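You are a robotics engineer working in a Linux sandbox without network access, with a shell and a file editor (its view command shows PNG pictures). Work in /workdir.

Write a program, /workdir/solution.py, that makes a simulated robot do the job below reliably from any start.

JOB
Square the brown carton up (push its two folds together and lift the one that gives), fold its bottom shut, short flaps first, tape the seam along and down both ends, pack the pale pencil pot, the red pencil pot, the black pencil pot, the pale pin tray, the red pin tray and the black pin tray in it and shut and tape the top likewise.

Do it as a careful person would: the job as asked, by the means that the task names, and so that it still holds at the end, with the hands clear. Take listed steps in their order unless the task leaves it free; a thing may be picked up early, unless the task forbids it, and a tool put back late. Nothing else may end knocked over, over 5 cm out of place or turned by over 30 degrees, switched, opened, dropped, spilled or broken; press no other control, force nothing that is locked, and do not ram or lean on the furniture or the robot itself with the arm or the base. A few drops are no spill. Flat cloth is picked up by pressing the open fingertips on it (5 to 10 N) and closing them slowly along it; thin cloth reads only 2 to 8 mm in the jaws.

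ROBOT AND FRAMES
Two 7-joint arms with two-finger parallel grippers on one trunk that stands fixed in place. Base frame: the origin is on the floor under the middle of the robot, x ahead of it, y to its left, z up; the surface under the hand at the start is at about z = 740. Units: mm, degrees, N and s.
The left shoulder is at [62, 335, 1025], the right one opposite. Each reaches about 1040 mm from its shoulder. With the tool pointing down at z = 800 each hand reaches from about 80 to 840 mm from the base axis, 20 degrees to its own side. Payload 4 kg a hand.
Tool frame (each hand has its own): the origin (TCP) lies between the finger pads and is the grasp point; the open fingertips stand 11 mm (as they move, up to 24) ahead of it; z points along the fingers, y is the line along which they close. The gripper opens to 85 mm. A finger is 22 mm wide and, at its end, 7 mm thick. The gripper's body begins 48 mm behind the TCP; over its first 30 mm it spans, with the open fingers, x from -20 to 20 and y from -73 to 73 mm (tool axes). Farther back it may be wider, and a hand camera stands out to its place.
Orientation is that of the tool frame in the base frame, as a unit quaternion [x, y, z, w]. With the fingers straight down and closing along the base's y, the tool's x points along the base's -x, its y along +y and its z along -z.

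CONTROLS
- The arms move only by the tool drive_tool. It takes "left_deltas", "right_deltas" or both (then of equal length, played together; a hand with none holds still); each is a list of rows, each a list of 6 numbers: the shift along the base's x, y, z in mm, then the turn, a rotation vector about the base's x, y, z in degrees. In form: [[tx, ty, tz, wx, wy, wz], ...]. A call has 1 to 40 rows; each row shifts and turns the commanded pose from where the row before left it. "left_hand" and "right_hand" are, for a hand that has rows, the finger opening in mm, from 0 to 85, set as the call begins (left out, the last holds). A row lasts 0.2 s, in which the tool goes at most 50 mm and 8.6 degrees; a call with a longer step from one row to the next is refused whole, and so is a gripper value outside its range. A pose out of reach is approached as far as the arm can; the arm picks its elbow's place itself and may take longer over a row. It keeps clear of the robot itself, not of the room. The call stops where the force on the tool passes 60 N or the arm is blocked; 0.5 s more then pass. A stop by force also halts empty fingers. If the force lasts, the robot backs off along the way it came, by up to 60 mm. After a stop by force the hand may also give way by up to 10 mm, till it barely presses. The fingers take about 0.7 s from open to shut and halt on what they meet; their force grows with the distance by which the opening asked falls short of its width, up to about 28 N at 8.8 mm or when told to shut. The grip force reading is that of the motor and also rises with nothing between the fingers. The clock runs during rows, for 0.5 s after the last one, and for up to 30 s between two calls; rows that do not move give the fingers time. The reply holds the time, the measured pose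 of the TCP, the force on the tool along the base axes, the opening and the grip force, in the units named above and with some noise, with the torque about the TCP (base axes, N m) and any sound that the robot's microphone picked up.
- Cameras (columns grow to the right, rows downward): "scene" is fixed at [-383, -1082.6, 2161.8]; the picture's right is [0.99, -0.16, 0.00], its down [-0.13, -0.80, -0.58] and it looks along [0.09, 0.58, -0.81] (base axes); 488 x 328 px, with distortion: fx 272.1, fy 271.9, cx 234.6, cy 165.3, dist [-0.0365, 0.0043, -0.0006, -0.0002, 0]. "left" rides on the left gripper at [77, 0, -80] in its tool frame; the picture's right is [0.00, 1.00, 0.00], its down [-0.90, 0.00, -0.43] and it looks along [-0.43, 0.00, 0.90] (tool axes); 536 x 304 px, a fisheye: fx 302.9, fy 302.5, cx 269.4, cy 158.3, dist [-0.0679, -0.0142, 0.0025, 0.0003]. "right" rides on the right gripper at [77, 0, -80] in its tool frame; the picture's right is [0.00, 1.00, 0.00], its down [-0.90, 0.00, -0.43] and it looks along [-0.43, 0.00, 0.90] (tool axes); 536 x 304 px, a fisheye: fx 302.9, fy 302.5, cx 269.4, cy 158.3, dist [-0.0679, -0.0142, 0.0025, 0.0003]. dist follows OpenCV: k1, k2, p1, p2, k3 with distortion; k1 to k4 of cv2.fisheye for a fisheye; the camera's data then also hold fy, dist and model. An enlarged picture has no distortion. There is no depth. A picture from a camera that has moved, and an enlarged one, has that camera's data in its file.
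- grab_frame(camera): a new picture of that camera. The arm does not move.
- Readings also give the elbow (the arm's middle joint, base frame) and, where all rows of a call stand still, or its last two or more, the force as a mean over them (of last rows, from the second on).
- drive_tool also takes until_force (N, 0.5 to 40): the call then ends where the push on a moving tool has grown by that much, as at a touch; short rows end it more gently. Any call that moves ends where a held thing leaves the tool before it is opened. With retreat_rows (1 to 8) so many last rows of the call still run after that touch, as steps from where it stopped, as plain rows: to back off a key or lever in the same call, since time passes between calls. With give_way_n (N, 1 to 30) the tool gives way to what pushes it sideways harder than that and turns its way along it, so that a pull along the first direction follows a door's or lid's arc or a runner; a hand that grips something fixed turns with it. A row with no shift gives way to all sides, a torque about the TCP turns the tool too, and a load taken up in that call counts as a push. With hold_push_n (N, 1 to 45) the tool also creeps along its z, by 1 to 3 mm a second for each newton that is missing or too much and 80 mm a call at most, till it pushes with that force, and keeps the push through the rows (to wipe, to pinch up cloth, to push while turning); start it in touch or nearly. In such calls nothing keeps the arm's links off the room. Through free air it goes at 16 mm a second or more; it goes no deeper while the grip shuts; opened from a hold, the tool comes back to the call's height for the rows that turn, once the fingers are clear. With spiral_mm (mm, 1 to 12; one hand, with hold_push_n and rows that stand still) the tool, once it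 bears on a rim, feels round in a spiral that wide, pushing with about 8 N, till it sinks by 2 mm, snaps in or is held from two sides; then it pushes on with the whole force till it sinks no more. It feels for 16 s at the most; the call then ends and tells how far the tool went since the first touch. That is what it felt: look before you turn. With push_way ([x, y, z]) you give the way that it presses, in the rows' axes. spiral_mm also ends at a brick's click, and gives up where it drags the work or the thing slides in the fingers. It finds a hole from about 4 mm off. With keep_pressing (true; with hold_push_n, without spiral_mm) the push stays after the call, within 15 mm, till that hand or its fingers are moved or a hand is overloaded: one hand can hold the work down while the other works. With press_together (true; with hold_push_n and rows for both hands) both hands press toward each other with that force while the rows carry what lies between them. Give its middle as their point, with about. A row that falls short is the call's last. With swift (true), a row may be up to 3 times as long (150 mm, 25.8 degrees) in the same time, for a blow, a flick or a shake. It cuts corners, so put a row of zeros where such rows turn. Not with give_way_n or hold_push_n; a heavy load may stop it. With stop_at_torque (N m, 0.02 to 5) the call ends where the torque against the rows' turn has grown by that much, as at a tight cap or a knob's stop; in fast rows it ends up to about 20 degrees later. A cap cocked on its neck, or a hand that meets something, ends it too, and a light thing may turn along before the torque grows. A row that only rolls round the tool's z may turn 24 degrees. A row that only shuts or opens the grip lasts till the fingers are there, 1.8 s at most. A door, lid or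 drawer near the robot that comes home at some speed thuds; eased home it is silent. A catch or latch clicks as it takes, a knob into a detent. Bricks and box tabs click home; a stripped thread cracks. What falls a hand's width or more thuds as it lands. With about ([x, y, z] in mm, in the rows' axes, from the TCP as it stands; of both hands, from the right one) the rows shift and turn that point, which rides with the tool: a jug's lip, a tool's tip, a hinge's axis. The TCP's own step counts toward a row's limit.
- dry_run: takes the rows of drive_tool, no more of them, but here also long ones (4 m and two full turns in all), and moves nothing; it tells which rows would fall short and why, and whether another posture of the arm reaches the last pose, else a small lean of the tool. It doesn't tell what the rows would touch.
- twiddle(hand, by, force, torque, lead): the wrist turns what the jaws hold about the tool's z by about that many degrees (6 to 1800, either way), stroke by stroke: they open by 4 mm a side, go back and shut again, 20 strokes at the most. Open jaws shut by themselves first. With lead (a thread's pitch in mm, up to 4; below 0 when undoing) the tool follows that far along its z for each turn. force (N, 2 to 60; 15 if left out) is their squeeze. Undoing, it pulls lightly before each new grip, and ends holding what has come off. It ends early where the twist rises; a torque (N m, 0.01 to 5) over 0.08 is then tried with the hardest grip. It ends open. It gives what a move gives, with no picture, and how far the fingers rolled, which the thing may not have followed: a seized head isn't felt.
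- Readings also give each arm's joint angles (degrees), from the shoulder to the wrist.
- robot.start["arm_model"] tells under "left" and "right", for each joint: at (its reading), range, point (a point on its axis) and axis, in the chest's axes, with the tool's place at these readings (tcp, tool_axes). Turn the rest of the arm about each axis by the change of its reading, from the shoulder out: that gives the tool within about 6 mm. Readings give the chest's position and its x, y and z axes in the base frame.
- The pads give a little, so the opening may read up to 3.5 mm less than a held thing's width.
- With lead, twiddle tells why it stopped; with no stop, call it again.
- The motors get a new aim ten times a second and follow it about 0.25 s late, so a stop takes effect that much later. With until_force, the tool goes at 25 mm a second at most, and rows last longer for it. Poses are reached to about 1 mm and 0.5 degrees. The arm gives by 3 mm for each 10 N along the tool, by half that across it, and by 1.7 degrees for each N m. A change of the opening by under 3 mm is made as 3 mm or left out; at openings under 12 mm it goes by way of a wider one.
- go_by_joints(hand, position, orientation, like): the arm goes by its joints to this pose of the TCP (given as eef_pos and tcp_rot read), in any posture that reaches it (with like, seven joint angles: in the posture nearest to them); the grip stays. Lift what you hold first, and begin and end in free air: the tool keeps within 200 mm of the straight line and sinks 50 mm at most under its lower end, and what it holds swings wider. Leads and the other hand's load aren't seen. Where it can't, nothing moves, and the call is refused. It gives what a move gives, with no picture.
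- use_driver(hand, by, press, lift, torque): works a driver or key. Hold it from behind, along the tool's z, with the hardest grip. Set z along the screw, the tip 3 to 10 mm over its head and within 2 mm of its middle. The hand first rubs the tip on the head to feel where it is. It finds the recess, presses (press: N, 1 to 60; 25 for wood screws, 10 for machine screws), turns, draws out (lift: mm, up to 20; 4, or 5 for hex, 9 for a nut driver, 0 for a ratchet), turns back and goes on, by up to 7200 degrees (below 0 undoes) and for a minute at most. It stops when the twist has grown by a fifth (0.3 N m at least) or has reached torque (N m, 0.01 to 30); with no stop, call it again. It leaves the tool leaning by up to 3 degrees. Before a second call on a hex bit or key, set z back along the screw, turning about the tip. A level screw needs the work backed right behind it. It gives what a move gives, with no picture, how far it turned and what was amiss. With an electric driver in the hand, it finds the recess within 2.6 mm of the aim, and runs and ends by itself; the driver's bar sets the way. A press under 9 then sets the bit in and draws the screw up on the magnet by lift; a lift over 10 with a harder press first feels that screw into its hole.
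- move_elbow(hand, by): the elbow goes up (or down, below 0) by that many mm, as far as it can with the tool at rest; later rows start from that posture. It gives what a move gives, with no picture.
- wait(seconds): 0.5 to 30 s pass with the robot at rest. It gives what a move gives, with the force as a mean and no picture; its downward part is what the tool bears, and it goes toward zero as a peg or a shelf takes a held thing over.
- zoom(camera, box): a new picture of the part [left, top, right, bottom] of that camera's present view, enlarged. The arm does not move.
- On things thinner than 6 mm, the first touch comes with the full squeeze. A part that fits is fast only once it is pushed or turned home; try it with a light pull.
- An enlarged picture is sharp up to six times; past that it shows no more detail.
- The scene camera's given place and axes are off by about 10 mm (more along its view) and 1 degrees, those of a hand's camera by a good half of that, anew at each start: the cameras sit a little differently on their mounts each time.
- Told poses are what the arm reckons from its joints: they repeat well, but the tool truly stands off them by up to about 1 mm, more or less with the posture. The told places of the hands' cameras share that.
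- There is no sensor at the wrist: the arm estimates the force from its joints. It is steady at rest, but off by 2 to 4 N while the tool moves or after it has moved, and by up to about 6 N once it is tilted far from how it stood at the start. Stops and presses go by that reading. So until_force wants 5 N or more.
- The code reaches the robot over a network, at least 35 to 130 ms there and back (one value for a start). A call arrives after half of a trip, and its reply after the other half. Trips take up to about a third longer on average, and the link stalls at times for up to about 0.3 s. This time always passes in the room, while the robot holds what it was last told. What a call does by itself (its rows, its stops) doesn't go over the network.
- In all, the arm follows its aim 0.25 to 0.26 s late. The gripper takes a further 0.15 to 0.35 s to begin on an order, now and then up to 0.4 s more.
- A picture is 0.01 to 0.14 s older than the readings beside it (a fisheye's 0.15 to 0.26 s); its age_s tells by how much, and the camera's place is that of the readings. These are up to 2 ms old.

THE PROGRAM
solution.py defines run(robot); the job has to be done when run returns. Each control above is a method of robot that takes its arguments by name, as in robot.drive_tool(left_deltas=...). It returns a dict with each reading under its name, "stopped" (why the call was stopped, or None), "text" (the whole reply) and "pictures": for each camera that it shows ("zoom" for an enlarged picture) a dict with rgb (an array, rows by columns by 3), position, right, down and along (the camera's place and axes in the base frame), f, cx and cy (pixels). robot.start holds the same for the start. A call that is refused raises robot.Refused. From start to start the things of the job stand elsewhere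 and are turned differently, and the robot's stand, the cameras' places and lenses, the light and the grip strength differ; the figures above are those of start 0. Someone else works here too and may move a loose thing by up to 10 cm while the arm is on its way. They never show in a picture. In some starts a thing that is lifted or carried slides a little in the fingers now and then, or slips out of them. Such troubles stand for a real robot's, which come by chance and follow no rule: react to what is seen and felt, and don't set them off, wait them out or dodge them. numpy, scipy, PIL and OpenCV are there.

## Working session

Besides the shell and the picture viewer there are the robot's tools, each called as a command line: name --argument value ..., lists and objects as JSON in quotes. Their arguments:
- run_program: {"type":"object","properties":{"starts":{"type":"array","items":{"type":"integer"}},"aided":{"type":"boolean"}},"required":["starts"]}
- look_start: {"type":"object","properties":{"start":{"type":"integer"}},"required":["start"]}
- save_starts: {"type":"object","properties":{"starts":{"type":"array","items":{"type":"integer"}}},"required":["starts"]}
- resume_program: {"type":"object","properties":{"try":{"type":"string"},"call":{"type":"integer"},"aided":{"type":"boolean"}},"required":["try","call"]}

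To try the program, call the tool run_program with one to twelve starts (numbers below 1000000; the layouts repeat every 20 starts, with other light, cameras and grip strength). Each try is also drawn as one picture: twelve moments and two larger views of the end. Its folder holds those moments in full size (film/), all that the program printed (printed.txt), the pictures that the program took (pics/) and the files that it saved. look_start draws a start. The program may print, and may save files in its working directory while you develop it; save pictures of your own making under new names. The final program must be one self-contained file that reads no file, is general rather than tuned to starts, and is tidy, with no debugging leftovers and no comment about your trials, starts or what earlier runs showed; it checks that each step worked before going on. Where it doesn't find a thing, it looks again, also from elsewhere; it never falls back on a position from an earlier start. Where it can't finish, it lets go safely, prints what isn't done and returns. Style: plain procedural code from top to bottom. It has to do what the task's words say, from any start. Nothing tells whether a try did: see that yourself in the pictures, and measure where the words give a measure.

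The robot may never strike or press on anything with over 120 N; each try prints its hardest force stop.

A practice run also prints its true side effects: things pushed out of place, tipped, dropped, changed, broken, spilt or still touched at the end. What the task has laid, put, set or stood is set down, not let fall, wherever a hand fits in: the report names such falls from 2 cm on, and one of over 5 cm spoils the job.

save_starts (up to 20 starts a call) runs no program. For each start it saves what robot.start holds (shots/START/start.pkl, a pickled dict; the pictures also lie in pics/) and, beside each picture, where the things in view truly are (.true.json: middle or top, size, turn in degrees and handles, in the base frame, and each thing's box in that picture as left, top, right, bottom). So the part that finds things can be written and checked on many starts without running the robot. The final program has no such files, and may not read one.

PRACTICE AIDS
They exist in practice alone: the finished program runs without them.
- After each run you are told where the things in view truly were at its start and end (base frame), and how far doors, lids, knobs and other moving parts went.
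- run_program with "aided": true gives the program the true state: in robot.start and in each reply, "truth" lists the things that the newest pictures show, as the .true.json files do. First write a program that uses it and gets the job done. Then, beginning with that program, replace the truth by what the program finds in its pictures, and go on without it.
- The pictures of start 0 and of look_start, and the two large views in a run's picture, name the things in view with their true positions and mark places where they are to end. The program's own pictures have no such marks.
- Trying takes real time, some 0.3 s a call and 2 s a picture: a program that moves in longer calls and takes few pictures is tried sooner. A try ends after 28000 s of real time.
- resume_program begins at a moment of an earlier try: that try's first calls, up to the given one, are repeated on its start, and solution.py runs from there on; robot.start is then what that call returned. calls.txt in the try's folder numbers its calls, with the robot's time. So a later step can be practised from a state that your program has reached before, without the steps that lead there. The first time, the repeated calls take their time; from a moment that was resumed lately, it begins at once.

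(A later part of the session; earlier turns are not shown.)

```bash
cd /workdir; cat s/d_plan.py s/dev.py
```

```text
# ---------------------------------------------------------------- poses of the hands at their work

def holding_at(point, rotation, offset):
    """The pose that has the tool-frame offset at the point."""
    return point - rotation @ np.array(offset, float), rotation


def touching(point, normal, rotation, gap=0, finger=0):
    """The pose with the fingertips (or finger -1 or 1 alone) against a surface."""
    slope = np.abs(normal @ rotation)
    stand_off = 11 * slope[0] + (3.5 if finger else gap / 2 + 7) * slope[1]
    return holding_at(point + normal * stand_off, rotation, (0, finger * (gap / 2 + 3.5), tip_reach(gap)))


def view_pose(eye, target, picture_down):
    along = unit(np.subtract(target, eye))
    down = unit(picture_down - along * (picture_down @ along))
    return holding_at(np.array(eye, float), np.column_stack([np.cross(down, along), down, along]) @ CAMERA_AXES.T, CAMERA_AT)


def squaring_pose(hand, place, angle, apart=0):
    """Fingertips at a fold of the flat carton, its walls opened by angle; past square, it tips up."""
    u = heading(place[2])[0]
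    foot = np.array([*place[:2], TABLE]) + u * np.interp(angle, [10, 70], [30, 110])
    squeeze, tipped = np.interp(angle, [2, 10, 25, 60], [10, 8, 3, 1]) - apart, max(0, angle - 82) * 47 / 53
    wall = angle - tipped
    if hand == 'left':
        lean, overlap = np.interp(angle, [15, 80, 100], [6, 15, 28]), 0
        point = foot - u * (220 * cos(tipped) - squeeze + 3 * sin(wall)) + UP * (2.5 + 220 * sin(tipped))
    else:
        lean, overlap = np.interp(angle, [30, 80, 135], [10, -15, 0]), np.interp(angle, [25, 60], [0, 3])
        point = foot + u * (160 * cos(wall) - squeeze + 3 * sin(wall)) + UP * (3.1 + 160 * sin(wall))
    out = SIDE[hand] * u
    return holding_at(point, tool_axes(-UP * cos(lean) - out * sin(lean), out), (-11, 0, tip_reach(50) - overlap))


def carrying_path(hand, name, place, goal_name, goal, style):
    """A hand's path as it presses on an end wall, lifts the carton to goal and rolls it a quarter turn
    away from the robot."""
    lean, roll = style
    start, end = carton_frame(name, place)[0], carton_frame(goal_name, np.r_[goal[:3], 0])[0]
    u, v = heading(place[2])
    out, back = SIDE[hand] * u, UP * cos(roll) - v * sin(roll)
    rotation = tool_axes(-out * sin(lean) - back * cos(lean), back)
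    spot = 110 * out + (25 * UP if name == 'lying carton' else 8 * UP - 25 * v)

    def pose(share, height, stand_off):
        rolled = turn(UP, share * (goal[2] - place[2])) @ turn(u, -90 * share)
        middle = np.r_[(start + share * (end - start))[:2], height]
        return holding_at(middle + rolled @ (spot + out * stand_off), rolled @ rotation, (11, 0, tip_reach(85)))
    return ([pose(0, start[2], 28), pose(0, start[2], -4)] + [pose(s, TABLE + 235, -4) for s in np.linspace(0, 1, 7)]
            + [pose(1, end[2] + 15, -4), pose(1, end[2], -4), pose(1, end[2], 28)])


def top_of(name):
    """The middle of the standing carton's top, at the height of the long flaps' hinges, and u and v."""
    middle, axes = carton_frame(name, now.places[name])
    return middle + HALF_HEIGHT * UP, axes[:, 0], axes[:, 1]


def flap_face(top, out, short, angle, reach):
    """A point of an upper flap, reach from its hinge and folded in by angle, and its outer normal."""
    hinge = top + (112 * out - 4 * UP if short else 82 * out)
    return hinge + reach * (UP * cos(angle) - out * sin(angle)), out * cos(angle) + UP * sin(angle)


def gun_grip(slant):
    """The hand's pose on the handle in the gun's frame, slanted back from the roll's axle."""
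    return np.array([-50.0, -17, 2]), tool_axes([sin(slant), 0, -cos(slant)], np.array([1.0, 0, 0]))


def on_lying_gun(place, grip):
    rotation = turn(UP, place[2])
    return np.array([*place[:2], GUN_HEIGHT]) + rotation @ grip[0], rotation @ grip[1]


def on_taping_gun(roller, u, pitch, grip):
    """The hand's pose with the gun's roller at that point and its handle pitched up from -u."""
    nose, back = u * cos(pitch) - UP * sin(pitch), u * sin(pitch) + UP * cos(pitch)
    rotation = np.column_stack([nose, back, np.cross(nose, back)])
    return roller + rotation @ (grip[0] - ROLLER), rotation @ grip[1]


def rolling_pose(point, normal, u, pitch, grip, force):
    """The hand's pose that presses the roller on the point, allowing for how the arm and the grip give."""
    lever = on_taping_gun(0, u, pitch, grip)[0] / 145
    give = force * (0.35 * normal + np.cross(np.cross(lever, normal), lever))
    return on_taping_gun(point + 12 * normal - give, u, pitch, grip)


def roller_on_wall(top, u, grip, end, height, force, stand_off=0):
    point = top + end * (111.5 + stand_off) * u + height * UP
    return rolling_pose(point, end * u, u, 122 if end > 0 else np.interp(stand_off, [10, 95], [38, 58]), grip, force)


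def roller_on_top(top, u, grip, along, pitch, force, stand_off=0):
    return rolling_pose(top + along * u + (2.5 + stand_off) * UP, UP, u, pitch, grip, force)


def taping_path(name, place):
    """The right hand's way, roughly, as it lays a strip of tape."""
    middle, axes = carton_frame(name, place)
    work = middle + HALF_HEIGHT * UP, axes[:, 0], gun_grip(50)
    return [roller_on_wall(*work, 1, 0, 0, 70), roller_on_wall(*work, 1, -LEG, 8),
            *[roller_on_top(*work, 0, pitch, 8) for pitch in (118, 92, 66, 40)],
            roller_on_top(*work, -101, 38, 8), roller_on_wall(*work, -1, -LEG, 8)]


def item_grip(name):
    """The hand's pose astride a wall of a pot or tray, in a frame under the thing's middle that is turned
    like the carton it will stand in, and that frame's place in the carton."""
    column = list(ITEMS).index(name) % 3
    row, toward_middle = (44, -6) if ITEMS[name] is POT else (-31, 12)
    position = np.array([(23, 23, -23)[column], toward_middle, ITEMS[name][2] - 20 + tip_reach(0)])
    floor = (8, 4, 8)[column]
    return (position, tool_axes(-UP, np.array([0, toward_middle, 0]))), np.array([(-64, -4, 64)[column], row, floor])


def item_path(name, quarter, goal=None):
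    """From above a pot or tray, gripped by one of its walls, to its place in the carton or to goal on the table."""
    (grip, slot), place, carton = item_grip(name), now.places[name], now.places['upright carton']
    at_table, in_carton = turn(UP, place[2] + 90 * quarter), turn(UP, carton[2])
    pick = np.array([*place[:2], TABLE]) + at_table @ grip[0], at_table @ grip[1]
    if goal is None:
        put = np.array([*carton[:2], TABLE]) + in_carton @ (slot + grip[0]), in_carton @ grip[1]
    else:
        put = shifted(pick, np.r_[goal[:2] - place[:2], 0])
    low, high = 85 * UP, (2 * HALF_HEIGHT + FLAP + 25) * UP
    clear_of_leaflet = shifted(pick, [min(0, put[0][0] + 60 - pick[0][0]), 0, 0])
    path = [shifted(pick, 100 * UP), pick, shifted(pick, low)]
    if goal is not None:
        return path + [shifted(clear_of_leaflet, low), shifted(put, low), put]
    way = (clear_of_leaflet[0] - [*carton[:2], 0]) * [1, 1, 0]
    if np.linalg.norm(way) > 240:
        beside = shifted(clear_of_leaflet, 240 * unit(way) - way)
        path += [shifted(clear_of_leaflet, low), shifted(beside, low)]
    return path + [shifted(path[-1], high - low), shifted(put, high), put]


# ---------------------------------------------------------------- choosing places and grips

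def skin(solids):
    """Points spread over the solids' surfaces."""
    points = []
    for solid in solids:
        if len(solid) == 8:
            edges = solid[[4, 2, 1]] - solid[0]
            grid = block(*[np.linspace(0, 1, min(9, int(np.linalg.norm(edge) / 22) + 2)) for edge in edges])
            solid = solid[0] + grid[(grid % 1 == 0).any(1)] @ edges
        points.append(solid)
    return np.vstack(points)


def hand_skin(poses, gap):
    points = skin(hand_blocks(gap))
    return np.vstack([points @ rotation.T + position for position, rotation in poses])


def obstacles(places):
    """The bounding planes of each solid of these things."""
    return [np.unique(ConvexHull(solid).equations.round(3), axis=0)
            for name, place in places.items() for solid in shape(name, place)]


def others(*names):
    return {name: place for name, place in now.places.items() if name not in names}


def clearance(points, planes):
    return min((points @ plane[:, :3].T + plane[:, 3]).max(1).min() for plane in planes)


def crowding(points, planes, room):
    """A cost that is 0 with room to spare and leaps at a touch."""
    clear = clearance(points, planes)
    return (4 * max(0, 1 - clear / room)) ** 2 + 50 * (clear < 1)


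def stretch(hand, poses):
    """A cost for poses that bring the wrist too near the shoulder or too far from it."""
    spans = [np.linalg.norm(position - WRIST * rotation[:, 2] - SHOULDER[hand]) for position, rotation in poses]
    return (max(0, 285 - min(spans), max(spans) - 700) / 10) ** 2


def overhang(points):
    """How far the points reach past the table's edge."""
    return (points[:, :2] @ now.table_edges[:, :2].T + now.table_edges[:, 2]).max()


def cheapest(options, preference, *costs):
    """The option with the least sum of its preference and costs, and that sum. Cheap costs come first."""
    queue = sorted((preference(option), 0, i) for i, option in enumerate(options))
    while queue[0][1] < len(costs):
        total, counted, i = queue.pop(0)
        insort(queue, (total + costs[counted](options[i]), counted + 1, i))
    return options[queue[0][2]], queue[0][0]


def between(first, second, count=5):
    return np.linspace(first, second, count)


def sliding(name, goal):
    """A cost for coming too near other things while sliding to goal."""
    place, planes = now.places[name], obstacles(others(name))
    room = min(12, clearance(skin(shape(name, place)), planes)) - 2
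    return max(0, room - clearance(skin([s for p in between(place, goal, 9) for s in shape(name, p)]), planes)) ** 2


def handy_place(in_the_way=lambda place: 0):
    """The nearest place to slide the gun to, where it is easy to take up."""
    gun, planes = now.places['tape gun'], obstacles(others('tape gun'))

    def footing(place):
        body, pose = skin(shape('tape gun', place)), on_lying_gun(place, gun_grip(50))
        return (max(0, overhang(body) + 15) / 4) ** 2 + crowding(np.vstack([body, hand_skin([pose], 45)]), planes, 25)

    def taking(place):
        pose = on_lying_gun(place, gun_grip(50))
        return least_strain('right', [shifted(pose, 320 * UP), pose]) / 2
    options = [gun] + [np.r_[gun[:2] + (x, y), yaw] for x in range(-120, 161, 40) for y in range(-200, 161, 40)
                       for yaw in (np.clip(gun[2], -25, 45), 0, 15, 30)]
    return cheapest(options, lambda p: (p != gun).any() * (1.5 + np.linalg.norm((p - gun) / [150, 150, 60])),
                    in_the_way, footing, lambda p: sliding('tape gun', p), taking)[0]


def parking_place():
    """A handy place for the gun that leaves room for the carton."""
    at_fold = hand_skin([squaring_pose('right', now.places['flat carton'], 2, 45)], 50)
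    return handy_place(lambda place: (max(0, np.vstack(shape('tape gun', place))[:, 1].max() + 480) / 25) ** 2
                       + crowding(at_fold, obstacles({'tape gun': place}), 10))


def way_with_gun(path):
    """The poses to leave from and to arrive at, and the posture to arrive in, that take the gun by the joints
    to the start of the path: clear of everything, and no higher than need be."""
    planes, bulk = obstacles(others('tape gun')) + [np.array([[0, 0, 1, -TABLE]])], skin(now.load + hand_blocks(22))
    options = []
    for height in (860, 940, 1030, 1150):
        start, goal = raised('right', now.aim['right'], height), raised('right', path[0], height)
        first = inverse('right', joints_of('right')[None], start, 12)[0][0]
        for posture, cost in zip(*postures_for('right', [goal] + path)):
            positions, rotations = sweep('right', first, posture)
            cost += 2 * detour('right', first, posture) + (positions[:, 2].mean() - TABLE) / 50
            options.append((start, goal, posture, cost, positions, rotations))

    def swept(option):
        return crowding(np.vstack(bulk @ option[5].transpose(0, 2, 1) + option[4][:, None]), planes, 45)
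    return cheapest(options, lambda option: option[3], swept)[0][:3]


def squared_place(flat):
    """Where the carton will lie on its side once it is squared."""
    return np.r_[flat[:2] + 18 * heading(flat[2])[0][:2], flat[2], 12, np.zeros(8)]


def squaring_place():
    """The nearest place for the flat carton where the fingers get at both folds, and after that at both ends."""
    carton, planes = now.places['flat carton'], obstacles(others('flat carton'))

    def paths(place):
        return {hand: [squaring_pose(hand, place, 2, 16)] + [squaring_pose(hand, place, a) for a in (40, 82, 135)]
                for hand in HANDS}

    def lifting(place):
        ends = 'lying carton', squared_place(place), 'inverted carton', place
        return sum(min(stretch(hand, carrying_path(hand, *ends, style)[:3]) for style in STYLES) for hand in HANDS)

    def dragging(place):
        return sliding('flat carton', place) + (max(0, overhang(skin(shape('flat carton', place))) - 25) / 5) ** 2
    options = [carton + shift for shift in product(range(-60, 61, 15), range(-120, 91, 15), (-20, -10, 0, 10))]
    return cheapest(options, lambda p: (p != carton).any() * (2 + np.linalg.norm((p - carton) / [40, 40, 10])),
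                    lambda p: crowding(hand_skin(sum(paths(p).values(), []), 50), planes, 6), lifting, dragging,
                    lambda p: sum(least_strain(hand, path) for hand, path in paths(p).items()) / 4)[0]


def carrying_style(hand, name, place, goal_name, goal, planes):
    """How the hand best leans and rolls to take the carton to goal, and the cost of that."""
    def path(style):
        return carrying_path(hand, name, place, goal_name, goal, style)
    return cheapest(STYLES, lambda style: (58 - style[0]) / 10 + stretch(hand, path(style)),
                    lambda style: crowding(hand_skin(path(style)[:2] + path(style)[-2:], 85), planes, 12),
                    lambda style: least_strain(hand, path(style)[1::3] + path(style)[-1:]) / 2)


def carton_at(x, y, yaw, upper=(0, 0, 0, 0), lower=(0, 0, 0, 0)):
    return np.array([x, y, yaw, 0, *upper, *lower], float)


def resting_place(goal):
    """Where the carton lies on its side on its way to standing upright at goal."""
    return carton_at(*goal[:2] + 35 * heading(goal[2])[1][:2], goal[2], lower=goal[8:])


def taping_reach(place):
    """The cost of taping there: at the left end the right wrist lies far across, near the mast and the left arm."""
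    u, v = heading(place[2])
    wrist = place[:2] - (460 * u + 190 * v)[:2]
    return ((max(0, 110 - wrist[0]) / 25) ** 2 + (max(0, wrist[1] - 80) / 45) ** 2
            + ((place[0] - 450) / 110) ** 2 + ((place[1] + 300) / 150) ** 2 + ((place[2] + 73) / 20) ** 2)


def work_place(name, goal_name):
    """Where to stand the carton: free all round, fit for taping, and where the hands can take it."""
    place, things = now.places[name], others(name)
    planes, leaflet = obstacles(things), obstacles({'leaflet': things['leaflet']})
    gun_home = obstacles({'tape gun': now.gun_home})
    gun_hand = hand_skin([on_lying_gun(now.gun_home, gun_grip(0))], 45)
    upright = goal_name == 'upright carton'

    def footing(goal):
        body = skin(shape(goal_name, goal))
        above = skin([block((-190, 190), (-170, 170), (75, 200))]) @ turn(UP, goal[2]).T + carton_frame(goal_name, goal)[0]
        cost = taping_reach(goal) + crowding(body, planes, 50 if upright else 25) + crowding(above, leaflet, 15)
        if upright:
            cost += crowding(skin(shape('lying carton', resting_place(goal))), planes, 15)
            cost += crowding(body, gun_home, 10) + crowding(gun_hand, obstacles({goal_name: goal}), 8)
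        return cost + max(0, overhang(body) + 20) ** 2

    def carrying(goal):
        stops = [(name, place)] + [('lying carton', resting_place(goal))] * upright + [(goal_name, goal)]
        return sum(carrying_style(hand, *first, *second, planes)[1]
                   for first, second in zip(stops, stops[1:]) for hand in HANDS) / 2
    options = [carton_at(*p, lower=(90 * upright,) * 4)
               for p in product(range(340, 601, 20), range(-420, -59, 20), (-90, -80, -70, -60))]
    options = sorted(sorted(options, key=taping_reach)[:600], key=footing)
    return cheapest([goal for yaw in (-90, -80, -70, -60) for goal in [o for o in options if o[2] == yaw][:4]],
                    footing, lambda goal: least_strain('right', taping_path(goal_name, goal)) / 3, carrying)[0]


def packing_choice(name):
    """The hand and the wall to grip that do best for a pot or tray. Where no hand reaches both the thing
    and the carton, also a place where the left hand leaves it for the right."""
    place, planes = now.places[name], obstacles(others(name))
    quarters = range(4) if ITEMS[name] is POT else (1, 3)

    def choice(hands, goal):
        return cheapest([(hand, quarter, goal) for hand in hands for quarter in quarters],
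                        lambda option: stretch(option[0], item_path(name, *option[1:])),
                        lambda option: crowding(hand_skin(item_path(name, *option[1:])[:3], 24), planes, 8),
                        lambda option: least_strain(option[0], item_path(name, *option[1:])))

    def footing(goal):
        body = skin(shape(name, goal))
        return crowding(body, planes, 50) + max(0, overhang(body) + 40) ** 2
    direct = choice(HANDS, None)
    if direct[1] < 10:
        return direct[0]
    goals = [np.r_[x, y, place[2]] for x in range(280, 561, 20) for y in range(-140, 201, 20)]
    relay = choice(['left'], cheapest(goals, lambda goal: np.linalg.norm(goal[:2] - [420, 0]) / 60, footing)[0])
    return relay[0] if relay[1] + 6 < direct[1] else direct[0]


import pickle, base64, traceback, time as _time, zlib
np.set_printoptions(precision=1, suppress=True, linewidth=200)
def log(s): open('log.txt', 'a').write(s + '\n')
def truths():
    return {t['name'].replace('brown carton ', '').replace('brown carton', 'carton'): t for t in getattr(now, 'truth', [])}
def report(name, place, sure, shots, solids=None):
    T = truths(); s = ''
    if name in ITEMS or name == 'tape gun':
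        t = T.get('red tape gun' if name == 'tape gun' else name)
        if t: per = 90 if 'pot' in name else 360 if 'gun' in name else 180; s = 'err %s' % np.r_[place[:2] - t['centre'][:2], (place[2] - t['yaw'] + per / 2) % per - per / 2]
    elif name in SQUARED:
        ws = [np.array(T[w]['centre']) for w in ('left wall', 'right wall') if w in T]
        if len(ws) == 2: s = 'err %s' % (carton_frame(name, place)[0] - (ws[0] + ws[1]) / 2)
        s += ' ' + ' '.join(f"{n.replace(' flap','').replace('bottom','B').replace('top','T').replace(' wall','W').replace(' ','')[0]}{n.split()[1][0]}={v['now']:.0f}" for n, v in sorted(T.items(), key=lambda e: e[0].split()[1:2]) if 'now' in v and n not in ('back wall', 'right wall'))
    elif name == 'grip' and 'red tape gun' in T:
        t = T['red tape gun']; p, R = pose_of('right'); g = now.grip[0] + place[:3], spin(place[3:]) @ now.grip[1]; Rg = R @ g[1].T; pg = p - Rg @ g[0]
        s = 'true centre %s handle %s' % (Rg.T @ (t['centre'] - pg), Rg.T @ (t['handles'][0] - pg) - [-93.4, -17, 0])
    elif place is None: s = 'F %s %s' % (force_on('left'), force_on('right'))
    log('  %.0f %s %s %.2f %s' % (now.last['time'], name, '' if place is None else place.round().astype(int) if len(place) > 6 else place, sure, s))
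    if shots:
        now.count += 1; ims = []
        for shot in shots:
            im = np.ascontiguousarray(shot.picture['rgb'][:, :, ::-1]); so = solids or shape(name, place)
            w, n = outline(so, shot)
            for q in project(shot, w @ np.vstack(so)): cv2.circle(im, tuple(q.round().astype(int).tolist()), 0, (0, 255, 255), -1)
            ims.append(im)
        cv2.imwrite('v%03d_%s.png' % (now.count, name.replace(' ', '_')), np.hstack(ims))
        pickle.dump((name, place, [(s.hand, s.picture, s.hands) for s in shots], now.mount, now.table_colour, now.truth), open('v%03d.pkl' % now.count, 'wb'))
def shoot(hand):
    r = now.robot.grab_frame(camera=hand)
    if now.truth_time != now.last['time']: now.truth, now.truth_time = [], now.last['time']
    now.truth = now.truth + r.get('truth', [])
    hands = {h: (pose_of(h), gap_of(h)) for h in HANDS}
    shot = read_picture(hand, r['pictures'][hand], hands)
    return shot
KEEP = ('mount', 'table_colour', 'places', 'table_edges', 'gun_home', 'gun_parking', 'held', 'holder', 'grip', 'load', 'packing_place', 'lie')
def run(robot):
    begin(robot); now.scene = SNAP and robot.grab_frame(camera="scene")["pictures"]["scene"]; now.count = 0; now.truth = []; now.truth_time = -1
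    if STATE: now.__dict__.update(pickle.loads(zlib.decompress(base64.b64decode(STATE))))
    exec(PATCH)
    for i, (what, step) in list(enumerate(STEPS))[FIRST:LAST]:
        t0 = _time.process_time(); log('%d %s t %.1f' % (i, what, now.last['time']))
        try:
            if not attempt(what, step): _print('GAVE UP at', i, what); return
        except Exception:
            mishap(_sys.exc_info()[1], True); return
        open('state%02d.txt' % (i + 1), 'w').write('%s\n%s' % (now.last['time'], base64.b64encode(zlib.compress(pickle.dumps({k: getattr(now, k) for k in KEEP if hasattr(now, k)}))).decode()))
    if LAST > 17: withdraw(); _print('DONE', now.last['time'])
import sys as _sys
class Enough(Exception): pass
def mishap(trouble, last=False):
    tb = traceback.extract_tb(_sys.exc_info()[2]); now.mishaps = getattr(now, 'mishaps', 0) + 1
    s = ' '.join(['%.0f' % now.last['time'], '>'.join('%s:%d' % (f.name, f.lineno) for f in tb[1:] if f.name not in ('attempt', '<lambda>')), str(trouble)[:110], *[l[:150] for l in now.last['text'].split('\n') if 'reach' in l or 'heard' in l]])
    _print(s); log('!! ' + s)
    if now.mishaps >= MISHAPS and not last: raise Enough()
_print = print
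def print(*a): mishap(_sys.exc_info()[1])
JOINTS = True
_command = command
def command(control, **arguments):
    try: stopped = _command(control, **arguments)
    except now.robot.Refused as e:
        open('trace.txt', 'a').write('%.1f REFUSED %s %s %s\n' % (now.last['time'], arguments.get('hand'), np.round(arguments.get('like', 0)), str(e)[:60])); raise
    f = _sys._getframe(1)
    while f.f_code.co_name in ('move', 'set_fingers', 'roll', 'command', 'travel', 'descend', 'press', 'change_posture', '<genexpr>'): f = f.f_back
    T = {t['name'].replace('brown carton ', '').replace('brown carton', 'carton'): t for t in now.last.get('truth', [])}
    s = '%.1f %s:%d' % (now.last['time'], f.f_code.co_name, f.f_lineno - f.f_code.co_firstlineno)
    for h in HANDS:
        if h + '_deltas' in arguments or arguments.get('hand') == h or stopped: s += ' %s%s F%s g%.0f' % (h[0].upper(), pose_of(h)[0].round().astype(int), force_on(h).round().astype(int), gap_of(h)) + (' J%s E%s' % (np.round(now.last[h + '_joint angles']).astype(int), np.round(now.last[h + '_elbow']).astype(int)) if JOINTS else '')
    s += ' |' + ' '.join(f"{n.split()[0][0]}{n.split()[1][0]}={v['now']:.0f}" for n, v in sorted(T.items(), key=lambda e: e[0].split()[1:2]) if 'now' in v and n not in ('back wall', 'right wall'))
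    for n in ('carton', now.held and now.held.replace('tape gun', 'red tape gun')):
        if n in T: s += ' %s y%.0f t%.0f' % (np.round(T[n]['centre']).astype(int), T[n]['yaw'], T[n]['tilt'])
    s += ''.join(' ' + l for l in now.last['text'].split('\n') if l.startswith('heard')) + (' STOP ' + stopped[:60] if stopped else '')
    open('trace.txt', 'a').write(' '.join(s.split()) + '\n')
    if f.f_code.co_name in SNAP:
        X = next((np.r_[p[:2], 860] for n, p in now.places.items() if 'carton' in n)); p = now.scene
        d = X - p['position']; x, y, z = d @ p['right'], d @ p['down'], d @ p['along']; u, v = p['cx'] + p['f'] * x / z, p['cy'] + p['f'] * y / z; h = 260 * p['f'] / np.linalg.norm(d)
        r = now.robot.zoom(camera='scene', box=[int(u - h), int(v - h), int(u + h), int(v + h)])
        cv2.imwrite('z%06.1f.png' % now.last['time'], r['pictures']['zoom']['rgb'][:, :, ::-1])
    return stopped
```

```bash
cd /workdir; sed -n 1,330p s/e_job.py
```

```text
# ---------------------------------------------------------------- looking

def shoot(hand):
    picture = now.robot.grab_frame(camera=hand)['pictures'][hand]
    return read_picture(hand, picture, {h: (pose_of(h), gap_of(h)) for h in HANDS})


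def shoot_from(views):
    """A shot from each of the hands' poses."""
    travel(views, 85)
    shots = []
    for poses in zip(*views.values()):
        move({hand: [pose] for hand, pose in zip(views, poses)}, rest=1, give=40)
        shots += [shoot(hand) for hand in views]
    return shots


def survey():
    """Find the table and all the things on it, and calibrate the cameras on them."""
    views = {}
    for hand, middle in (('left', 120), ('right', -380)):
        out = -SIDE[hand]
        views[hand] = [view_pose((x, middle + out * y, z), (to_x, middle + out * to_y, TABLE), -heading(-out * roll)[0])
                       for x, y, z, to_x, to_y, roll in ((420, -60, 1170, 480, 40, 70), (470, 0, 1340, 490, 0, 0),
                                                         (440, 60, 1170, 480, -80, -80), (460, 0, 1170, 420, -70, 0))]
    shots = shoot_from(views)
    regions = {'flat carton': ((470, -260, -90), 280, 45), 'tape gun': ((480, -550, 0), 280, 75),
               'leaflet': ((740, -240, -90), 280, 36)}
    regions.update({name: ((480, 140, 0), 400, 45 if size is POT else 90) for name, size in ITEMS.items()})
    now.places = {name: search(name, shots, np.array(region[0], float), *region[1:])[0] for name, region in regions.items()}
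    calibrate(shots)
    found = {name: locate(name, shots, *region, trusted=False) for name, region in regions.items()}
    now.places = {name: place for name, (place, sure) in found.items()}
    calibrate(shots)
    now.table_edges = table_edges(shots)
    for name, (place, sure) in found.items():
        if sure < (0.4 if name == 'leaflet' else SURE):
            look_at(name, HANDS if name in ('flat carton', 'leaflet') else ['left' if place[1] > -200 else 'right'])
    now.gun_home = now.gun_parking = now.places['tape gun']


def views_of(place, hands, offsets):
    """Each hand's view of a place from its own side; offsets are outward, away from the robot, and up."""
    u, v = heading(place[2] if len(place) > 3 else -90)
    middle = np.array([*place[:2], TABLE + 60])
    return {hand: [view_pose(middle + SIDE[hand] * out * u + away * v + up * UP, middle - 25 * v, -v)
                   for out, away, up in offsets] for hand in hands}


def apart(first, second):
    return np.linalg.norm([*(first - second)[:2], 2 * ((first[2] - second[2] + 180) % 360 - 180)])


def glance(name, hands, tolerance=12):
    """Whether the hands, as they stand, see the thing still in its place. Its place is brought up to date."""
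    expected, shots = now.places[name], [shoot(hand) for hand in hands]
    place, sure = locate(name, shots, expected, 130, 90 if name in ITEMS else 45)
    report(name, place, sure, shots)
    if sure >= SURE:
        now.places[name] = place
    return sure >= GLIMPSED and apart(place, expected) < tolerance


def check_still(name, hands):
    """A last look before the fingers touch a thing."""
    expected = now.places[name]
    if not glance(name, hands):
        raise Failed(f'the {name} is no longer where it was')
    now.places[name] = expected


def look_for(guesses, hands=HANDS, offset=(210, -30, 400)):
    """Find a thing afresh by one of the guesses at its name and place, from further places if need be."""
    for offsets, span in (([offset], 130), ([(170, -90, 520), (260, 40, 460)], 250)):
        now.shots, found = shoot_from(views_of(guesses[0][1], hands, offsets)), []
        for name, guess in guesses:
            place, sure = locate(name, now.shots, guess, span, 180 if name == 'tape gun' else 90 if name in ITEMS else 45)
            report(name, place, sure, now.shots)
            found.append((sure, name, place))
            if sure > 0.85:
                break
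        sure, name, place = max(found, key=lambda entry: entry[0])
        if sure >= (0.4 if name == 'leaflet' else 0.72):
            now.places = others(*dict(guesses)) | {name: place}
            return name
    raise Failed(f'the {name} is not to be found')


def look_at(name, hands=HANDS):
    look_for([(name, now.places[name])], hands)


def come_near(name, plan, gap, **how):
    """Bring the hands to the start of the paths that plan gives, till the thing is seen to be still in place."""
    for _ in range(4):
        expected, paths = now.places[name], plan()
        travel(paths, gap, **how)
        if glance(name, list(paths)):
            return
        if now.places[name] is expected:
            look_at(name, list(paths))
            if apart(now.places[name], expected) < 12:
                return travel(plan(), gap, **how)
    raise Failed(f'the {name} does not stay in one place')


def become(name):
    """The carton has been given a new attitude: see that it has it."""
    if look_for(now.outcomes + [(name, now.places[name])]) == name:
        raise Failed('the carton has not come along')


# ---------------------------------------------------------------- the tape gun

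def take(name, hand, grip, width):
    """Shut the fingers, which should stop at that width."""
    opening = gap_of(hand)
    set_fingers(hand, 0)
    if not width[0] < gap_of(hand) < width[1]:
        set_fingers(hand, round(min(opening, 85)))
        raise Failed(f'the fingers missed the {name}')
    position, rotation = pose_of(hand)
    now.held, now.holder, now.grip = name, hand, grip
    now.load = [(solid - position) @ rotation for solid in shape(name, now.places[name])]


def grip_gun(slant, onward=[], like=None):
    grip = gun_grip(slant)

    def path():
        pose = on_lying_gun(now.places['tape gun'], grip)
        return [shifted(pose, 30 * UP - 80 * pose[1][:, 2]), shifted(pose, 40 * UP), pose]
    come_near('tape gun', lambda: {'right': path() + onward}, 45, like=like)
    move({'right': path()[1:2]}, step=15, rest=1)
    if not glance('tape gun', ['right']):
        raise Failed('the tape gun is no longer under the hand')
    descend({'right': path()[1:]})
    take('tape gun', 'right', grip, (16, 27))


def release_gun(place):
    now.held, now.places['tape gun'] = None, place
    set_fingers('right', 45)
    move({'right': [shifted(now.aim['right'], 70 * UP)]}, step=20)


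def find_gun():
    if not glance('tape gun', ['right'], 50):
        look_at('tape gun', ['right'])


def slide_gun(goal):
    """Slide the gun along the table, if it is not there yet."""
    for _ in range(3):
        if apart(now.places['tape gun'], goal) < 12:
            return
        grip_gun(0, [on_lying_gun(place, gun_grip(0)) for place in between(now.places['tape gun'], goal)])
        move({'right': [on_lying_gun(place, now.grip) for place in between(now.places['tape gun'], goal)]},
             step=12, swing=4, rest=1)
        release_gun(goal)
        find_gun()
    raise Failed('the tape gun does not go where it should')


def bring_gun(goal):
    """Get the gun to goal: slide it where the way is free, else carry it."""
    if sliding('tape gun', goal):
        slide_gun(handy_place())
        grip_gun(50)
        put_gun_down(goal)
    slide_gun(goal)


def park_gun():
    now.gun_parking = parking_place()
    slide_gun(now.gun_parking)


def check_grip():
    """See how the gun sits in the fingers, by the red hub of its roll."""
    (position, rotation), shot = pose_of('right'), shoot('right')

    def grip_at(change):
        return now.grip[0] + change[:3], spin(change[3:]) @ now.grip[1]

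    def hub(change):
        grip = grip_at(change)
        return [position + (drum(*HUB[:2], 37.5, HUB[2:]) - grip[0]) @ grip[1] @ rotation.T]
    tape = shot.rgb[..., 1] - shot.rgb[..., 2]
    shot.clear[:] = 1
    shot.rgb, level = np.dstack([tape] * 3), 0.4 * np.percentile(np.append(tape[shot.warm > 0.9], 0.5), 80)
    change, sure = fit(hub, np.zeros(6), np.array([10, 1, 8, 1.5, 10, 1.5]), [shot], (16, 9, 4, 2), lambda _: level - tape)
    report('grip', change, sure, [shot], hub(change))
    if sure < 0.5 or gap_of('right') < 16:
        raise Failed('the tape gun has turned in the fingers')
    now.grip = grip_at(change)


def carry_gun(path):
    start, goal, posture = way_with_gun(path)
    report('height', posture, start[0][2], [])
    move({'right': [start]}, step=20, give=np.inf)
    if not go_by_joints('right', goal, posture):
        travel({'right': path}, height=1200)
    move({'right': path[:1]}, step=25, rest=1)


def put_gun_down(place):
    carry_gun([shifted(on_lying_gun(place, now.grip), rise * UP) for rise in (80, 0)])
    check_grip()
    pose = on_lying_gun(place, now.grip)
    move({'right': [shifted(pose, 15 * UP)]}, step=20)
    move({'right': [shifted(pose, -4 * UP)]}, step=3, rest=1, touch=7)
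    release_gun(place)
    find_gun()


# ---------------------------------------------------------------- squaring and turning the carton

def drag_flat_carton(goal):
    """Slide the flat carton with two fingertips pressed on its near flaps."""
    def pose(place, height):
        u, v = heading(place[2])
        return touching(np.array([*place[:2], TABLE + height]) + 60 * u - 85 * v, UP, tool_axes(-UP, v), 85)
    come_near('flat carton', lambda: {'right': [pose(now.places['flat carton'], 200), pose(goal, 3)]}, 85)
    start = now.places['flat carton']
    move({'right': [pose(start, 25)]})
    move({'right': [pose(start, 3)] + [pose(place, 3) for place in between(start, goal)] + [pose(goal, 25)]}, step=5, swing=2)
    now.places['flat carton'] = goal
    look_at('flat carton')


def square_up():
    """Push the folds together till the walls rise, bend them well past square, and let them come back."""
    def poses(angles, apart=0, rise=0):
        return {hand: [shifted(squaring_pose(hand, now.places['flat carton'], angle, apart), rise * UP) for angle in angles]
                for hand in HANDS}

    def approach():
        for _ in range(2):
            goal = squaring_place()
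            if np.array_equal(goal, now.places['flat carton']):
                break
            drag_flat_carton(goal)
        return {hand: poses([2], 16, 150)[hand] + way for hand, way in poses([2, 80, 135]).items()}
    if 'flat carton' not in now.places:
        return
    come_near('flat carton', approach, 50)
    move(poses([2], 16, 30), rest=1)
    if not glance('flat carton', HANDS):
        raise Failed('the flat carton is no longer between the hands')
    descend(poses([2], 16))
    now.outcomes = [('lying carton', squared_place(now.places['flat carton']))]
    move(poses([2]), step=3, give=15)
    move(poses(np.arange(4, 136, 2.5)), rest=4, give=15)
    move(poses(np.arange(132, 84, -2.5)), rest=1, give=15)
    move(poses([85], 40), step=8)
    become('flat carton')


def carry(name, goal_name, goal):
    """Take the carton between both hands to goal."""
    def paths():
        ends = name, now.places[name], goal_name, goal
        return {hand: carrying_path(hand, *ends, styles[hand]) for hand in HANDS}

    def approach():
        planes = obstacles(others(name))
        styles.update({hand: carrying_style(hand, name, now.places[name], goal_name, goal, planes)[0] for hand in HANDS})
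        return {hand: [shifted(path[0], 130 * UP)] + path for hand, path in paths().items()}
    styles = {}
    come_near(name, approach, 85)
    descend({hand: path[:1] for hand, path in paths().items()})
    now.outcomes = [(goal_name, goal)]
    for first, last, step in ((1, 2, 6), (2, 10, 18), (10, 11, 5), (11, 12, 6)):
        move({hand: path[first:last] for hand, path in paths().items()}, step=step, swing=5, give=12)
    become(name)


def stand_bottom_up():
    if 'lying carton' in now.places:
        carry('lying carton', 'inverted carton', work_place('lying carton', 'inverted carton'))


def stand_upright():
    if 'inverted carton' in now.places:
        now.packing_place = work_place('inverted carton', 'upright carton')
        carry('inverted carton', 'lying carton', resting_place(now.packing_place))
    if 'lying carton' in now.places:
        carry('lying carton', 'upright carton', now.packing_place)


# ---------------------------------------------------------------- the flaps

def with_flaps(name, *angles):
    return np.r_[now.places[name][:4], angles, now.places[name][8:]]


def fold_flaps(name):
    """Fold the short flaps in and hold them, then fold the long flaps over them."""
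    top, u, v = top_of(name)
    angles = dict(zip(('left', 'right', 'near', 'far'), now.places[name][4:8]))

    def leaning(angle, camera_side):
        return tool_axes(-UP * cos(angle) + u * sin(angle), camera_side)

    def short(hand, angle, stand_off=0, lean=-22):
        point, normal = flap_face(top + 26 * v, SIDE[hand] * u, True, angle,
                                  np.interp(angle, [55, 90], [64, 42 if hand == 'left' else 66]))
        point = point + normal * (1.5 + stand_off)
        if hand == 'left':
            return touching(point, normal, leaning(35, -u))
        return touching(point, normal, leaning(lean, v), 85, 1)

    def long(hand, angle, press=0):
        """A push on its face would shove the light carton along, so a long flap is taken down by its edge."""
        out = SIDE[hand] * v
        point, _ = flap_face(top + (-68 if hand == 'left' else 45) * u, out, False, angle,
                             FLAP - np.interp(angle, [10, 35, 70], [7, 2.5, 0]))
        point = point + (1.5 * abs(sin(angle)) - press) * UP + np.interp(angle, [0, 60, 90], [2, 3, 18]) * out
        return touching(point, UP, leaning(35, v)) if hand == 'left' else touching(point, UP, leaning(0, v), 85)

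    def fold_long(hand, start):
        over = shifted(long(hand, start), 28 * UP)
        move({hand: [raised(hand, now.aim[hand], over[0][2]), over]}, step=25)
        move({hand: [long(hand, start)]}, step=5, give=12)
        stopped = move({hand: [long(hand, angle) for angle in np.linspace(start, 90, 18)] + [long(hand, 90, 8)]},
                       step=8, rest=3, give=15, touch=35)
```

```bash
cd /workdir; sed -n 331,800p s/e_job.py
```

```text
        report('fold', None, 0, [])
        if not stopped and force_on(hand)[2] < 6 or pose_of(hand)[0][2] > long(hand, 90)[0][2] + 6:
            raise Failed('a long flap has not come down')
    begin = min(angles['left'], angles['right'], 0)
    travel({hand: [shifted(short(hand, begin, 22), 70 * UP), short(hand, 95, lean=0), long(hand, 0), long(hand, 90)]
            for hand in HANDS}, 85)
    check_still(name, HANDS)
    set_fingers('left', 0)
    now.outcomes = [(name, with_flaps(name, *state)) for state in (
        (48, 48, angles['near'], angles['far']), (88, 88, 50, angles['far']), (88, 88, 50, 50))]
    if max(angles['near'], angles['far']) < 30:
        descend({hand: [short(hand, begin, 22)] for hand in HANDS})
        move({hand: [short(hand, angle) for angle in np.linspace(begin - 5, 95, 16)] + [short(hand, 95, lean=0)]
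              for hand in HANDS}, step=8, swing=4, give=12)
    fold_long('left', angles['near'])
    fold_long('right', angles['far'])
    move({hand: [shifted(now.aim[hand], 90 * UP)] for hand in HANDS}, step=12)
    look_for(now.outcomes[::-1])
    if now.places[name][4:6].min() < 65 or now.places[name][6:8].min() < 25:
        raise Failed('the flaps have sprung open')


def spread_long_flaps():
    """Bend both long flaps outward, so that a hand gets down between them."""
    name = 'upright carton'
    top, u, v = top_of(name)

    def inside(hand, angle):
        point, normal = flap_face(top, SIDE[hand] * v, False, angle, 66)
        return touching(point - 1.5 * normal, -normal, tool_axes(-UP * cos(30) - SIDE[hand] * u * sin(30), -v))
    travel({hand: [shifted(inside(hand, 22), 70 * UP), inside(hand, -42)] for hand in HANDS}, 0)
    check_still(name, HANDS)
    move({hand: [inside(hand, 22)] for hand in HANDS}, step=15)
    move({hand: [inside(hand, angle) for angle in np.linspace(15, -42, 12)] for hand in HANDS}, step=8, rest=2, give=12)
    move({hand: [inside(hand, -25), inside(hand, 0), shifted(inside(hand, 0), 60 * UP)] for hand in HANDS}, step=12)
    look_for([(name, with_flaps(name, 0, 0, -16, -16))])


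# ---------------------------------------------------------------- taping

def tape_is_on(name):
    """Whether the tape, by its colour or its sheen, shows all along the seam and well down both ends."""
    look_for([(name, with_flaps(name, 90, 90, 90, 90))], HANDS, (300, -30, 350))
    top, u, v = top_of(name)

    def shows(shot, line):
        pixels = project(shot, line[:, None] + np.outer([-10, 10, -48, 48], v))
        warmer, lighter = [sample(image, pixels) @ [0.5, 0.5, -0.5, -0.5] for image in (shot.warm, shot.light)]
        return warmer + np.maximum(lighter, 0) > 0.13
    seam = np.any([shows(shot, top + 2 * UP + between(-102 * u, 102 * u, 30)) for shot in now.shots], axis=0)
    ends = [shows(shot, top + SIDE[shot.hand] * 112 * u - between(10 * UP, 42 * UP, 10)) for shot in now.shots]
    report('tape', np.array([seam.mean(), *np.mean(ends, axis=1)]), 0, [])
    return seam.mean() > 0.9 and np.mean(ends, axis=1).min() > 0.75


def lay_tape(name):
    """One strip: up the right end, along the seam and down the left end, where it is torn off."""
    top, u, v = top_of(name)

    def on_wall(*where):
        return roller_on_wall(top, u, now.grip, *where)

    def on_top(*where):
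        return roller_on_top(top, u, now.grip, *where)

    def roll(*poses, step=5):
        now.heard = ''
        move({'right': poses}, step=step, swing=4, rest=2, give=20)
        report('roll', None, now.heard.count('rip'), [])
        if gap_of('right') > 28:
            raise Failed('the tape gun has twisted in the fingers')

    def press(pose_at, normal):
        """Set the roller down with the force that lays tape. Returns the stand-off at which it has it."""
        free, stand_off = force_on('right'), 0
        for _ in range(4):
            roll(pose_at(stand_off), step=3)
            missing = 8 - (force_on('right') - free) @ normal
            if abs(missing) < 1.5:
                return stand_off
            stand_off -= 1.1 * np.clip(missing, -5, 5)
        raise Failed('the roller does not find the carton')

    way_in = taping_path(name, now.places[name])
    postures, costs = postures_for('right', way_in)
    if apart(now.places['tape gun'], now.gun_parking) > 30:
        slide_gun(handy_place())
    grip_gun(50, like=postures[costs.argmin()])
    carry_gun(way_in)
    check_grip()
    straddle = touching(top - 60 * u + 1.5 * UP, UP, tool_axes(-UP * cos(35) + u * sin(35), UP), 80)
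    steady = touching(top - 60 * u + 62 * v + 1.5 * UP, UP, tool_axes(0.9 * u - 0.55 * v - UP, v))
    travel({'left': [shifted(straddle, 90 * UP), straddle, shifted(straddle, 40 * UP), shifted(steady, 40 * UP), steady]}, 80)
    check_still(name, ['left'])
    now.outcomes = [(name, with_flaps(name, 90, 90, 90, 90))]
    move({'left': [shifted(straddle, -17 * UP)]}, step=7, give=25)

    move({'right': [on_wall(1, -LEG, 0, 20)]}, step=25)
    roll(on_wall(1, -LEG, 0, 7))
    stand_off = press(lambda s: on_wall(1, -LEG, 8, s), u)
    roll(on_wall(1, -6, 8, stand_off))
    roll(on_top(110, 120, 0, 6), on_top(104, 118, 0, 6), step=3)
    stand_off = press(lambda s: on_top(104, 118, 8, s), UP)
    roll(on_top(0, 118, 8, stand_off))

    move({'left': [shifted(straddle, 40 * UP)]}, {'left': 85}, step=10)
    move({'left': [shifted(steady, 40 * UP), shifted(steady, 8 * UP)]}, {'left': 0}, step=20)
    move({'left': [shifted(steady, -17 * UP)]}, step=4, give=25)
    roll(*[on_top(0, pitch, 2, stand_off) for pitch in np.linspace(118, 40, 12)], step=45)
    command('move_elbow', hand='right', by=200)
    check_grip()
    roll(on_top(0, 40, 8, stand_off), on_top(-101, 38, 8, stand_off))
    command('move_elbow', hand='right', by=200)
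    roll(on_wall(-1, 8, 0, 2), on_wall(-1, 0, 0, 2), step=3)
    stand_off = press(lambda s: on_wall(-1, -8, 8, s - 6), -u)
    roll(on_wall(-1, -LEG, 8, stand_off - 6))
    roll(on_wall(-1, -LEG, 0, 10), on_wall(-1, -LEG, 0, 95), step=8)

    move({'left': [shifted(steady, 40 * UP)]}, step=10)
    move({'left': [shifted(steady, 200 * UP + [0, 150, 0])]})
    move({'right': [on_wall(-1, 50, 0, 70)]}, step=25)
    carry_gun([on_top(170, 100, 0, 35)])
    put_gun_down(now.gun_parking)


def tape_seam(name):
    if not (now.outcomes and tape_is_on(name)):
        lay_tape(name)
        if not tape_is_on(name):
            raise Failed('the tape does not cover the seam and both ends')
    if apart(now.places['tape gun'], now.gun_parking) > 30:
        bring_gun(now.gun_parking)


# ---------------------------------------------------------------- packing

def shift_item(name):
    """Take a pot or tray by one of its walls and set it down in the carton, or on its way there."""
    carton, choice = 'upright carton', []

    def path():
        return item_path(name, *choice[1:])

    def approach():
        choice[:] = packing_choice(name)
        stand_by(other(choice[0]))
        return {choice[0]: path()}
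    come_near(name, approach, 24, height=1020)
    hand, _, goal = choice
    move({hand: [shifted(path()[1], 35 * UP)]}, step=20, rest=1)
    if not glance(name, [hand], 8):
        raise Failed(f'the {name} is no longer under the hand')
    descend({hand: [shifted(path()[1], 30 * UP), path()[1]]})
    take(name, hand, (path()[1], None), (2, 9))
    move({hand: path()[2:-1]}, step=30, rest=1)
    expected = now.places[carton]
    if goal is None and glance(carton, [hand], 9):
        now.places[carton] = expected
    above, put = path()[-2:]
    move({hand: [above]})
    move({hand: [shifted(put, -4 * UP)]}, step=5, rest=1, touch=6, give=10)
    report('put', None, pose_of(hand)[0][2] - put[0][2], [])
    if pose_of(hand)[0][2] > put[0][2] + 22:
        raise Failed(f'the {name} does not go down into its place')
    now.held, now.places = None, others(name) | ({} if goal is None else {name: goal})
    set_fingers(hand, 15)
    move({hand: [shifted(now.aim[hand], 25 * UP)]}, step=8)
    move({hand: [above]}, step=25)


def pack(name):
    for _ in range(3):
        shift_item(name)
        if name not in now.places:
            return
    raise Failed(f'no hand reaches the carton with the {name}')


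# ---------------------------------------------------------------- the job

def withdraw():
    """After a mishap: give way to whatever presses, set down what is held, and take the hands up and aside."""
    for hand in HANDS:
        push = force_on(hand) * [1, 1, 0]
        if np.linalg.norm(push) > 7:
            move({hand: [shifted(now.aim[hand], 20 * unit(push))]}, step=8, give=np.inf)
    for hand in HANDS:
        move({hand: [shifted(now.aim[hand], 40 * UP)]}, step=10, give=np.inf)
        move({hand: [raised(hand, now.aim[hand], 1090)]}, step=25, rest=1, give=np.inf)
        now.aim[hand] = pose_of(hand)
    if now.held == 'tape gun':
        stand_by('left')
        put_gun_down(now.gun_parking)
    elif now.held:
        hand, pose = now.holder, now.grip[0]
        travel({hand: [shifted(pose, 40 * UP), pose]})
        move({hand: [shifted(pose, -4 * UP)]}, step=4, touch=6, give=10)
        now.held = None
        set_fingers(hand, 24)
    for hand in sorted(HANDS, key=lambda hand: SIDE[hand] * now.aim[hand][0][1] > 0):
        stand_by(hand)


def look_again():
    """Find the carton as it was, or as the step that went wrong may have left it, and what has been lost."""
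    look_for([(name, place) for name, place in now.places.items() if 'carton' in name] + now.outcomes)
    if now.lost:
        look_at(now.lost, ['right'] if now.lost == 'tape gun' else [now.holder])
        now.lost = None


def attempt(what, step):
    """Do a step, over again where it goes wrong. Returns whether it is done."""
    now.outcomes = []
    for count in range(5):
        try:
            if count:
                withdraw()
                look_again()
            step()
            return True
        except (Failed, now.robot.Refused) as trouble:
            print(f'Trouble while trying to {what}: {trouble}')
    return False


def begin(robot):
    now.robot, now.last, now.held, now.lost, now.heard = robot, robot.start, None, None, ''
    now.aim = {hand: pose_of(hand) for hand in HANDS}
    now.mount = {hand: np.zeros(6) for hand in HANDS}
    now.table_colour = {}
    read_arms(robot.start)


STEPS = [('find the things', survey),
         ('make room for the carton', park_gun),
         ('square the carton up', square_up),
         ('stand it bottom up', stand_bottom_up),
         ('fold its bottom shut', lambda: fold_flaps('inverted carton')),
         ('tape its bottom', lambda: tape_seam('inverted carton')),
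         ('stand it upright', stand_upright),
         ('open its top', spread_long_flaps),
         *[(f'pack the {name}', lambda name=name: pack(name)) for name in ITEMS],
         ('fold its top shut', lambda: fold_flaps('upright carton')),
         ('tape its top', lambda: tape_seam('upright carton')),
         ('put the tape gun back', lambda: bring_gun(now.gun_home))]


def run(robot):
    begin(robot)
    for done, (what, step) in enumerate(STEPS):
        if not attempt(what, step):
            print('Not done:', '; '.join(what for what, _ in STEPS[done:]))
            break
    with suppress(Failed, robot.Refused):
        withdraw()
```

```bash
cd /workdir; ls runs | tail -12; cat w/tr.sh; cat w/ed.py; cat w/ld.py; cat w/mk.py; cat w/fin.py; nproc; grep -h REFUSED runs/071_*/trace.txt | cut -d' ' -f2- | sed 's/\[.*\]//' | sort | uniq -c
```

```text
067_start4
068_start11
068_start12
069_start14
069_start15
070_start0
071_start11
071_start12
071_start13
071_start14
071_start3
071_start9
#!/bin/bash
# tr.sh from to [j|f|jf]
f=$(ls -d /workdir/runs/* | tail -1); [ -n "$RUN" ] && f=$(ls -d /workdir/runs/$RUN*)
awk -v a=${1:-0} -v b=${2:-99999} '$1>=a && $1<=b' $f/trace.txt | { [[ $3 == *j* ]] && cat || sed 's/ J\[[^]]*\] E\[[^]]*\]//g'; } | { [[ $3 == *f* ]] && cat || sed -E 's/[a-z][bt]=[-0-9]+ ?//g'; } | sed 's/\[ /[/g' | cut -c1-260
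import re
def F(f): return '/workdir/s/'+{'a':'a_head','b':'b_move','c':'c_see','d':'d_plan','e':'e_job','v':'dev'}[f]+'.py'
def sub(f,a,b):
    s=open(F(f)).read(); assert s.count(a)==1,(f,a,s.count(a)); open(F(f),'w').write(s.replace(a,b))
def subfn(f,name,new):
    s=open(F(f)).read(); i=s.index('\ndef %s('%name)+1; m=re.search(r'\n\n\n(?=\S)',s[i:]); j=i+m.start() if m else len(s.rstrip('\n'))
    new=new.strip('\n')
    open(F(f),'w').write(s[:i]+new+s[j:] if new else s[:i]+s[j+3:])
import pickle,sys,glob
src=''.join(open(f'/workdir/s/{f}.py').read() for f in ('a_head','b_move','c_see','d_plan','e_job'))
exec(compile(src,'s','exec'))
np.set_printoptions(precision=2,suppress=True,linewidth=200)
now.held=None
def load(p):
    name,place,sh,now.mount,now.table_colour,now.truth=pickle.load(open(glob.glob('/workdir/runs/'+p+'.pkl')[0],'rb'))
    return name,place,[read_picture(*s) for s in sh]
import zlib,base64,time
read_arms(pickle.load(open('/workdir/shots/3/start.pkl','rb')))
def state(run,k):
    t,s=open(glob.glob(f'/workdir/runs/{run}*/state{k:02d}.txt')[0]).read().split('\n'); now.__dict__.update(pickle.loads(zlib.decompress(base64.b64decode(s))))
import sys,glob,re,os
# [SNAP=fn,fn] mk.py LAST            : from the start up to step LAST
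# mk.py LAST RUN FIRST  : resume from the state that RUN saved before step FIRST
src=''.join(open(f'/workdir/s/{f}.py').read() for f in ('a_head','b_move','c_see','d_plan','e_job','dev'))
last=int(sys.argv[1]); state='';first=0
if len(sys.argv)>2:
    d=glob.glob(f'/workdir/runs/{sys.argv[2]}*')[0]; first=int(sys.argv[3]); t,state=open(f'{d}/state{first:02d}.txt').read().split('\n')
    print(d,'time',t); L=open(d+'/calls.txt').read().splitlines()
    print('\n'.join(l[:110] for l in L if re.search(r'\b%s\b'%re.escape(t),l[:40])))
snap=[s for s in os.environ.get('SNAP','').split(',') if s]
open('/workdir/solution.py','w').write(src+f'\nSTATE={state!r}\nFIRST={os.environ.get("FIRST",first)}\nLAST={last}\nSNAP={snap!r}\nMISHAPS={os.environ.get("MISHAPS",4)}\nPATCH={os.environ.get("PATCH","")!r}\n')
compile(open('/workdir/solution.py').read(),'s','exec')
import re
src=''.join(open(f'/workdir/s/{f}.py').read() for f in ('a_head','b_move','c_see','d_plan','e_job'))
src=re.sub(r'^ *report\(.*\n','',src,flags=re.M)
compile(src,'s','exec'); open('/workdir/solution.py','w').write(src); print(len(src.splitlines()),'lines')
2
      1 REFUSED left  it found no way there; nothing moved
    119 REFUSED right  it found no way there; nothing moved
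```

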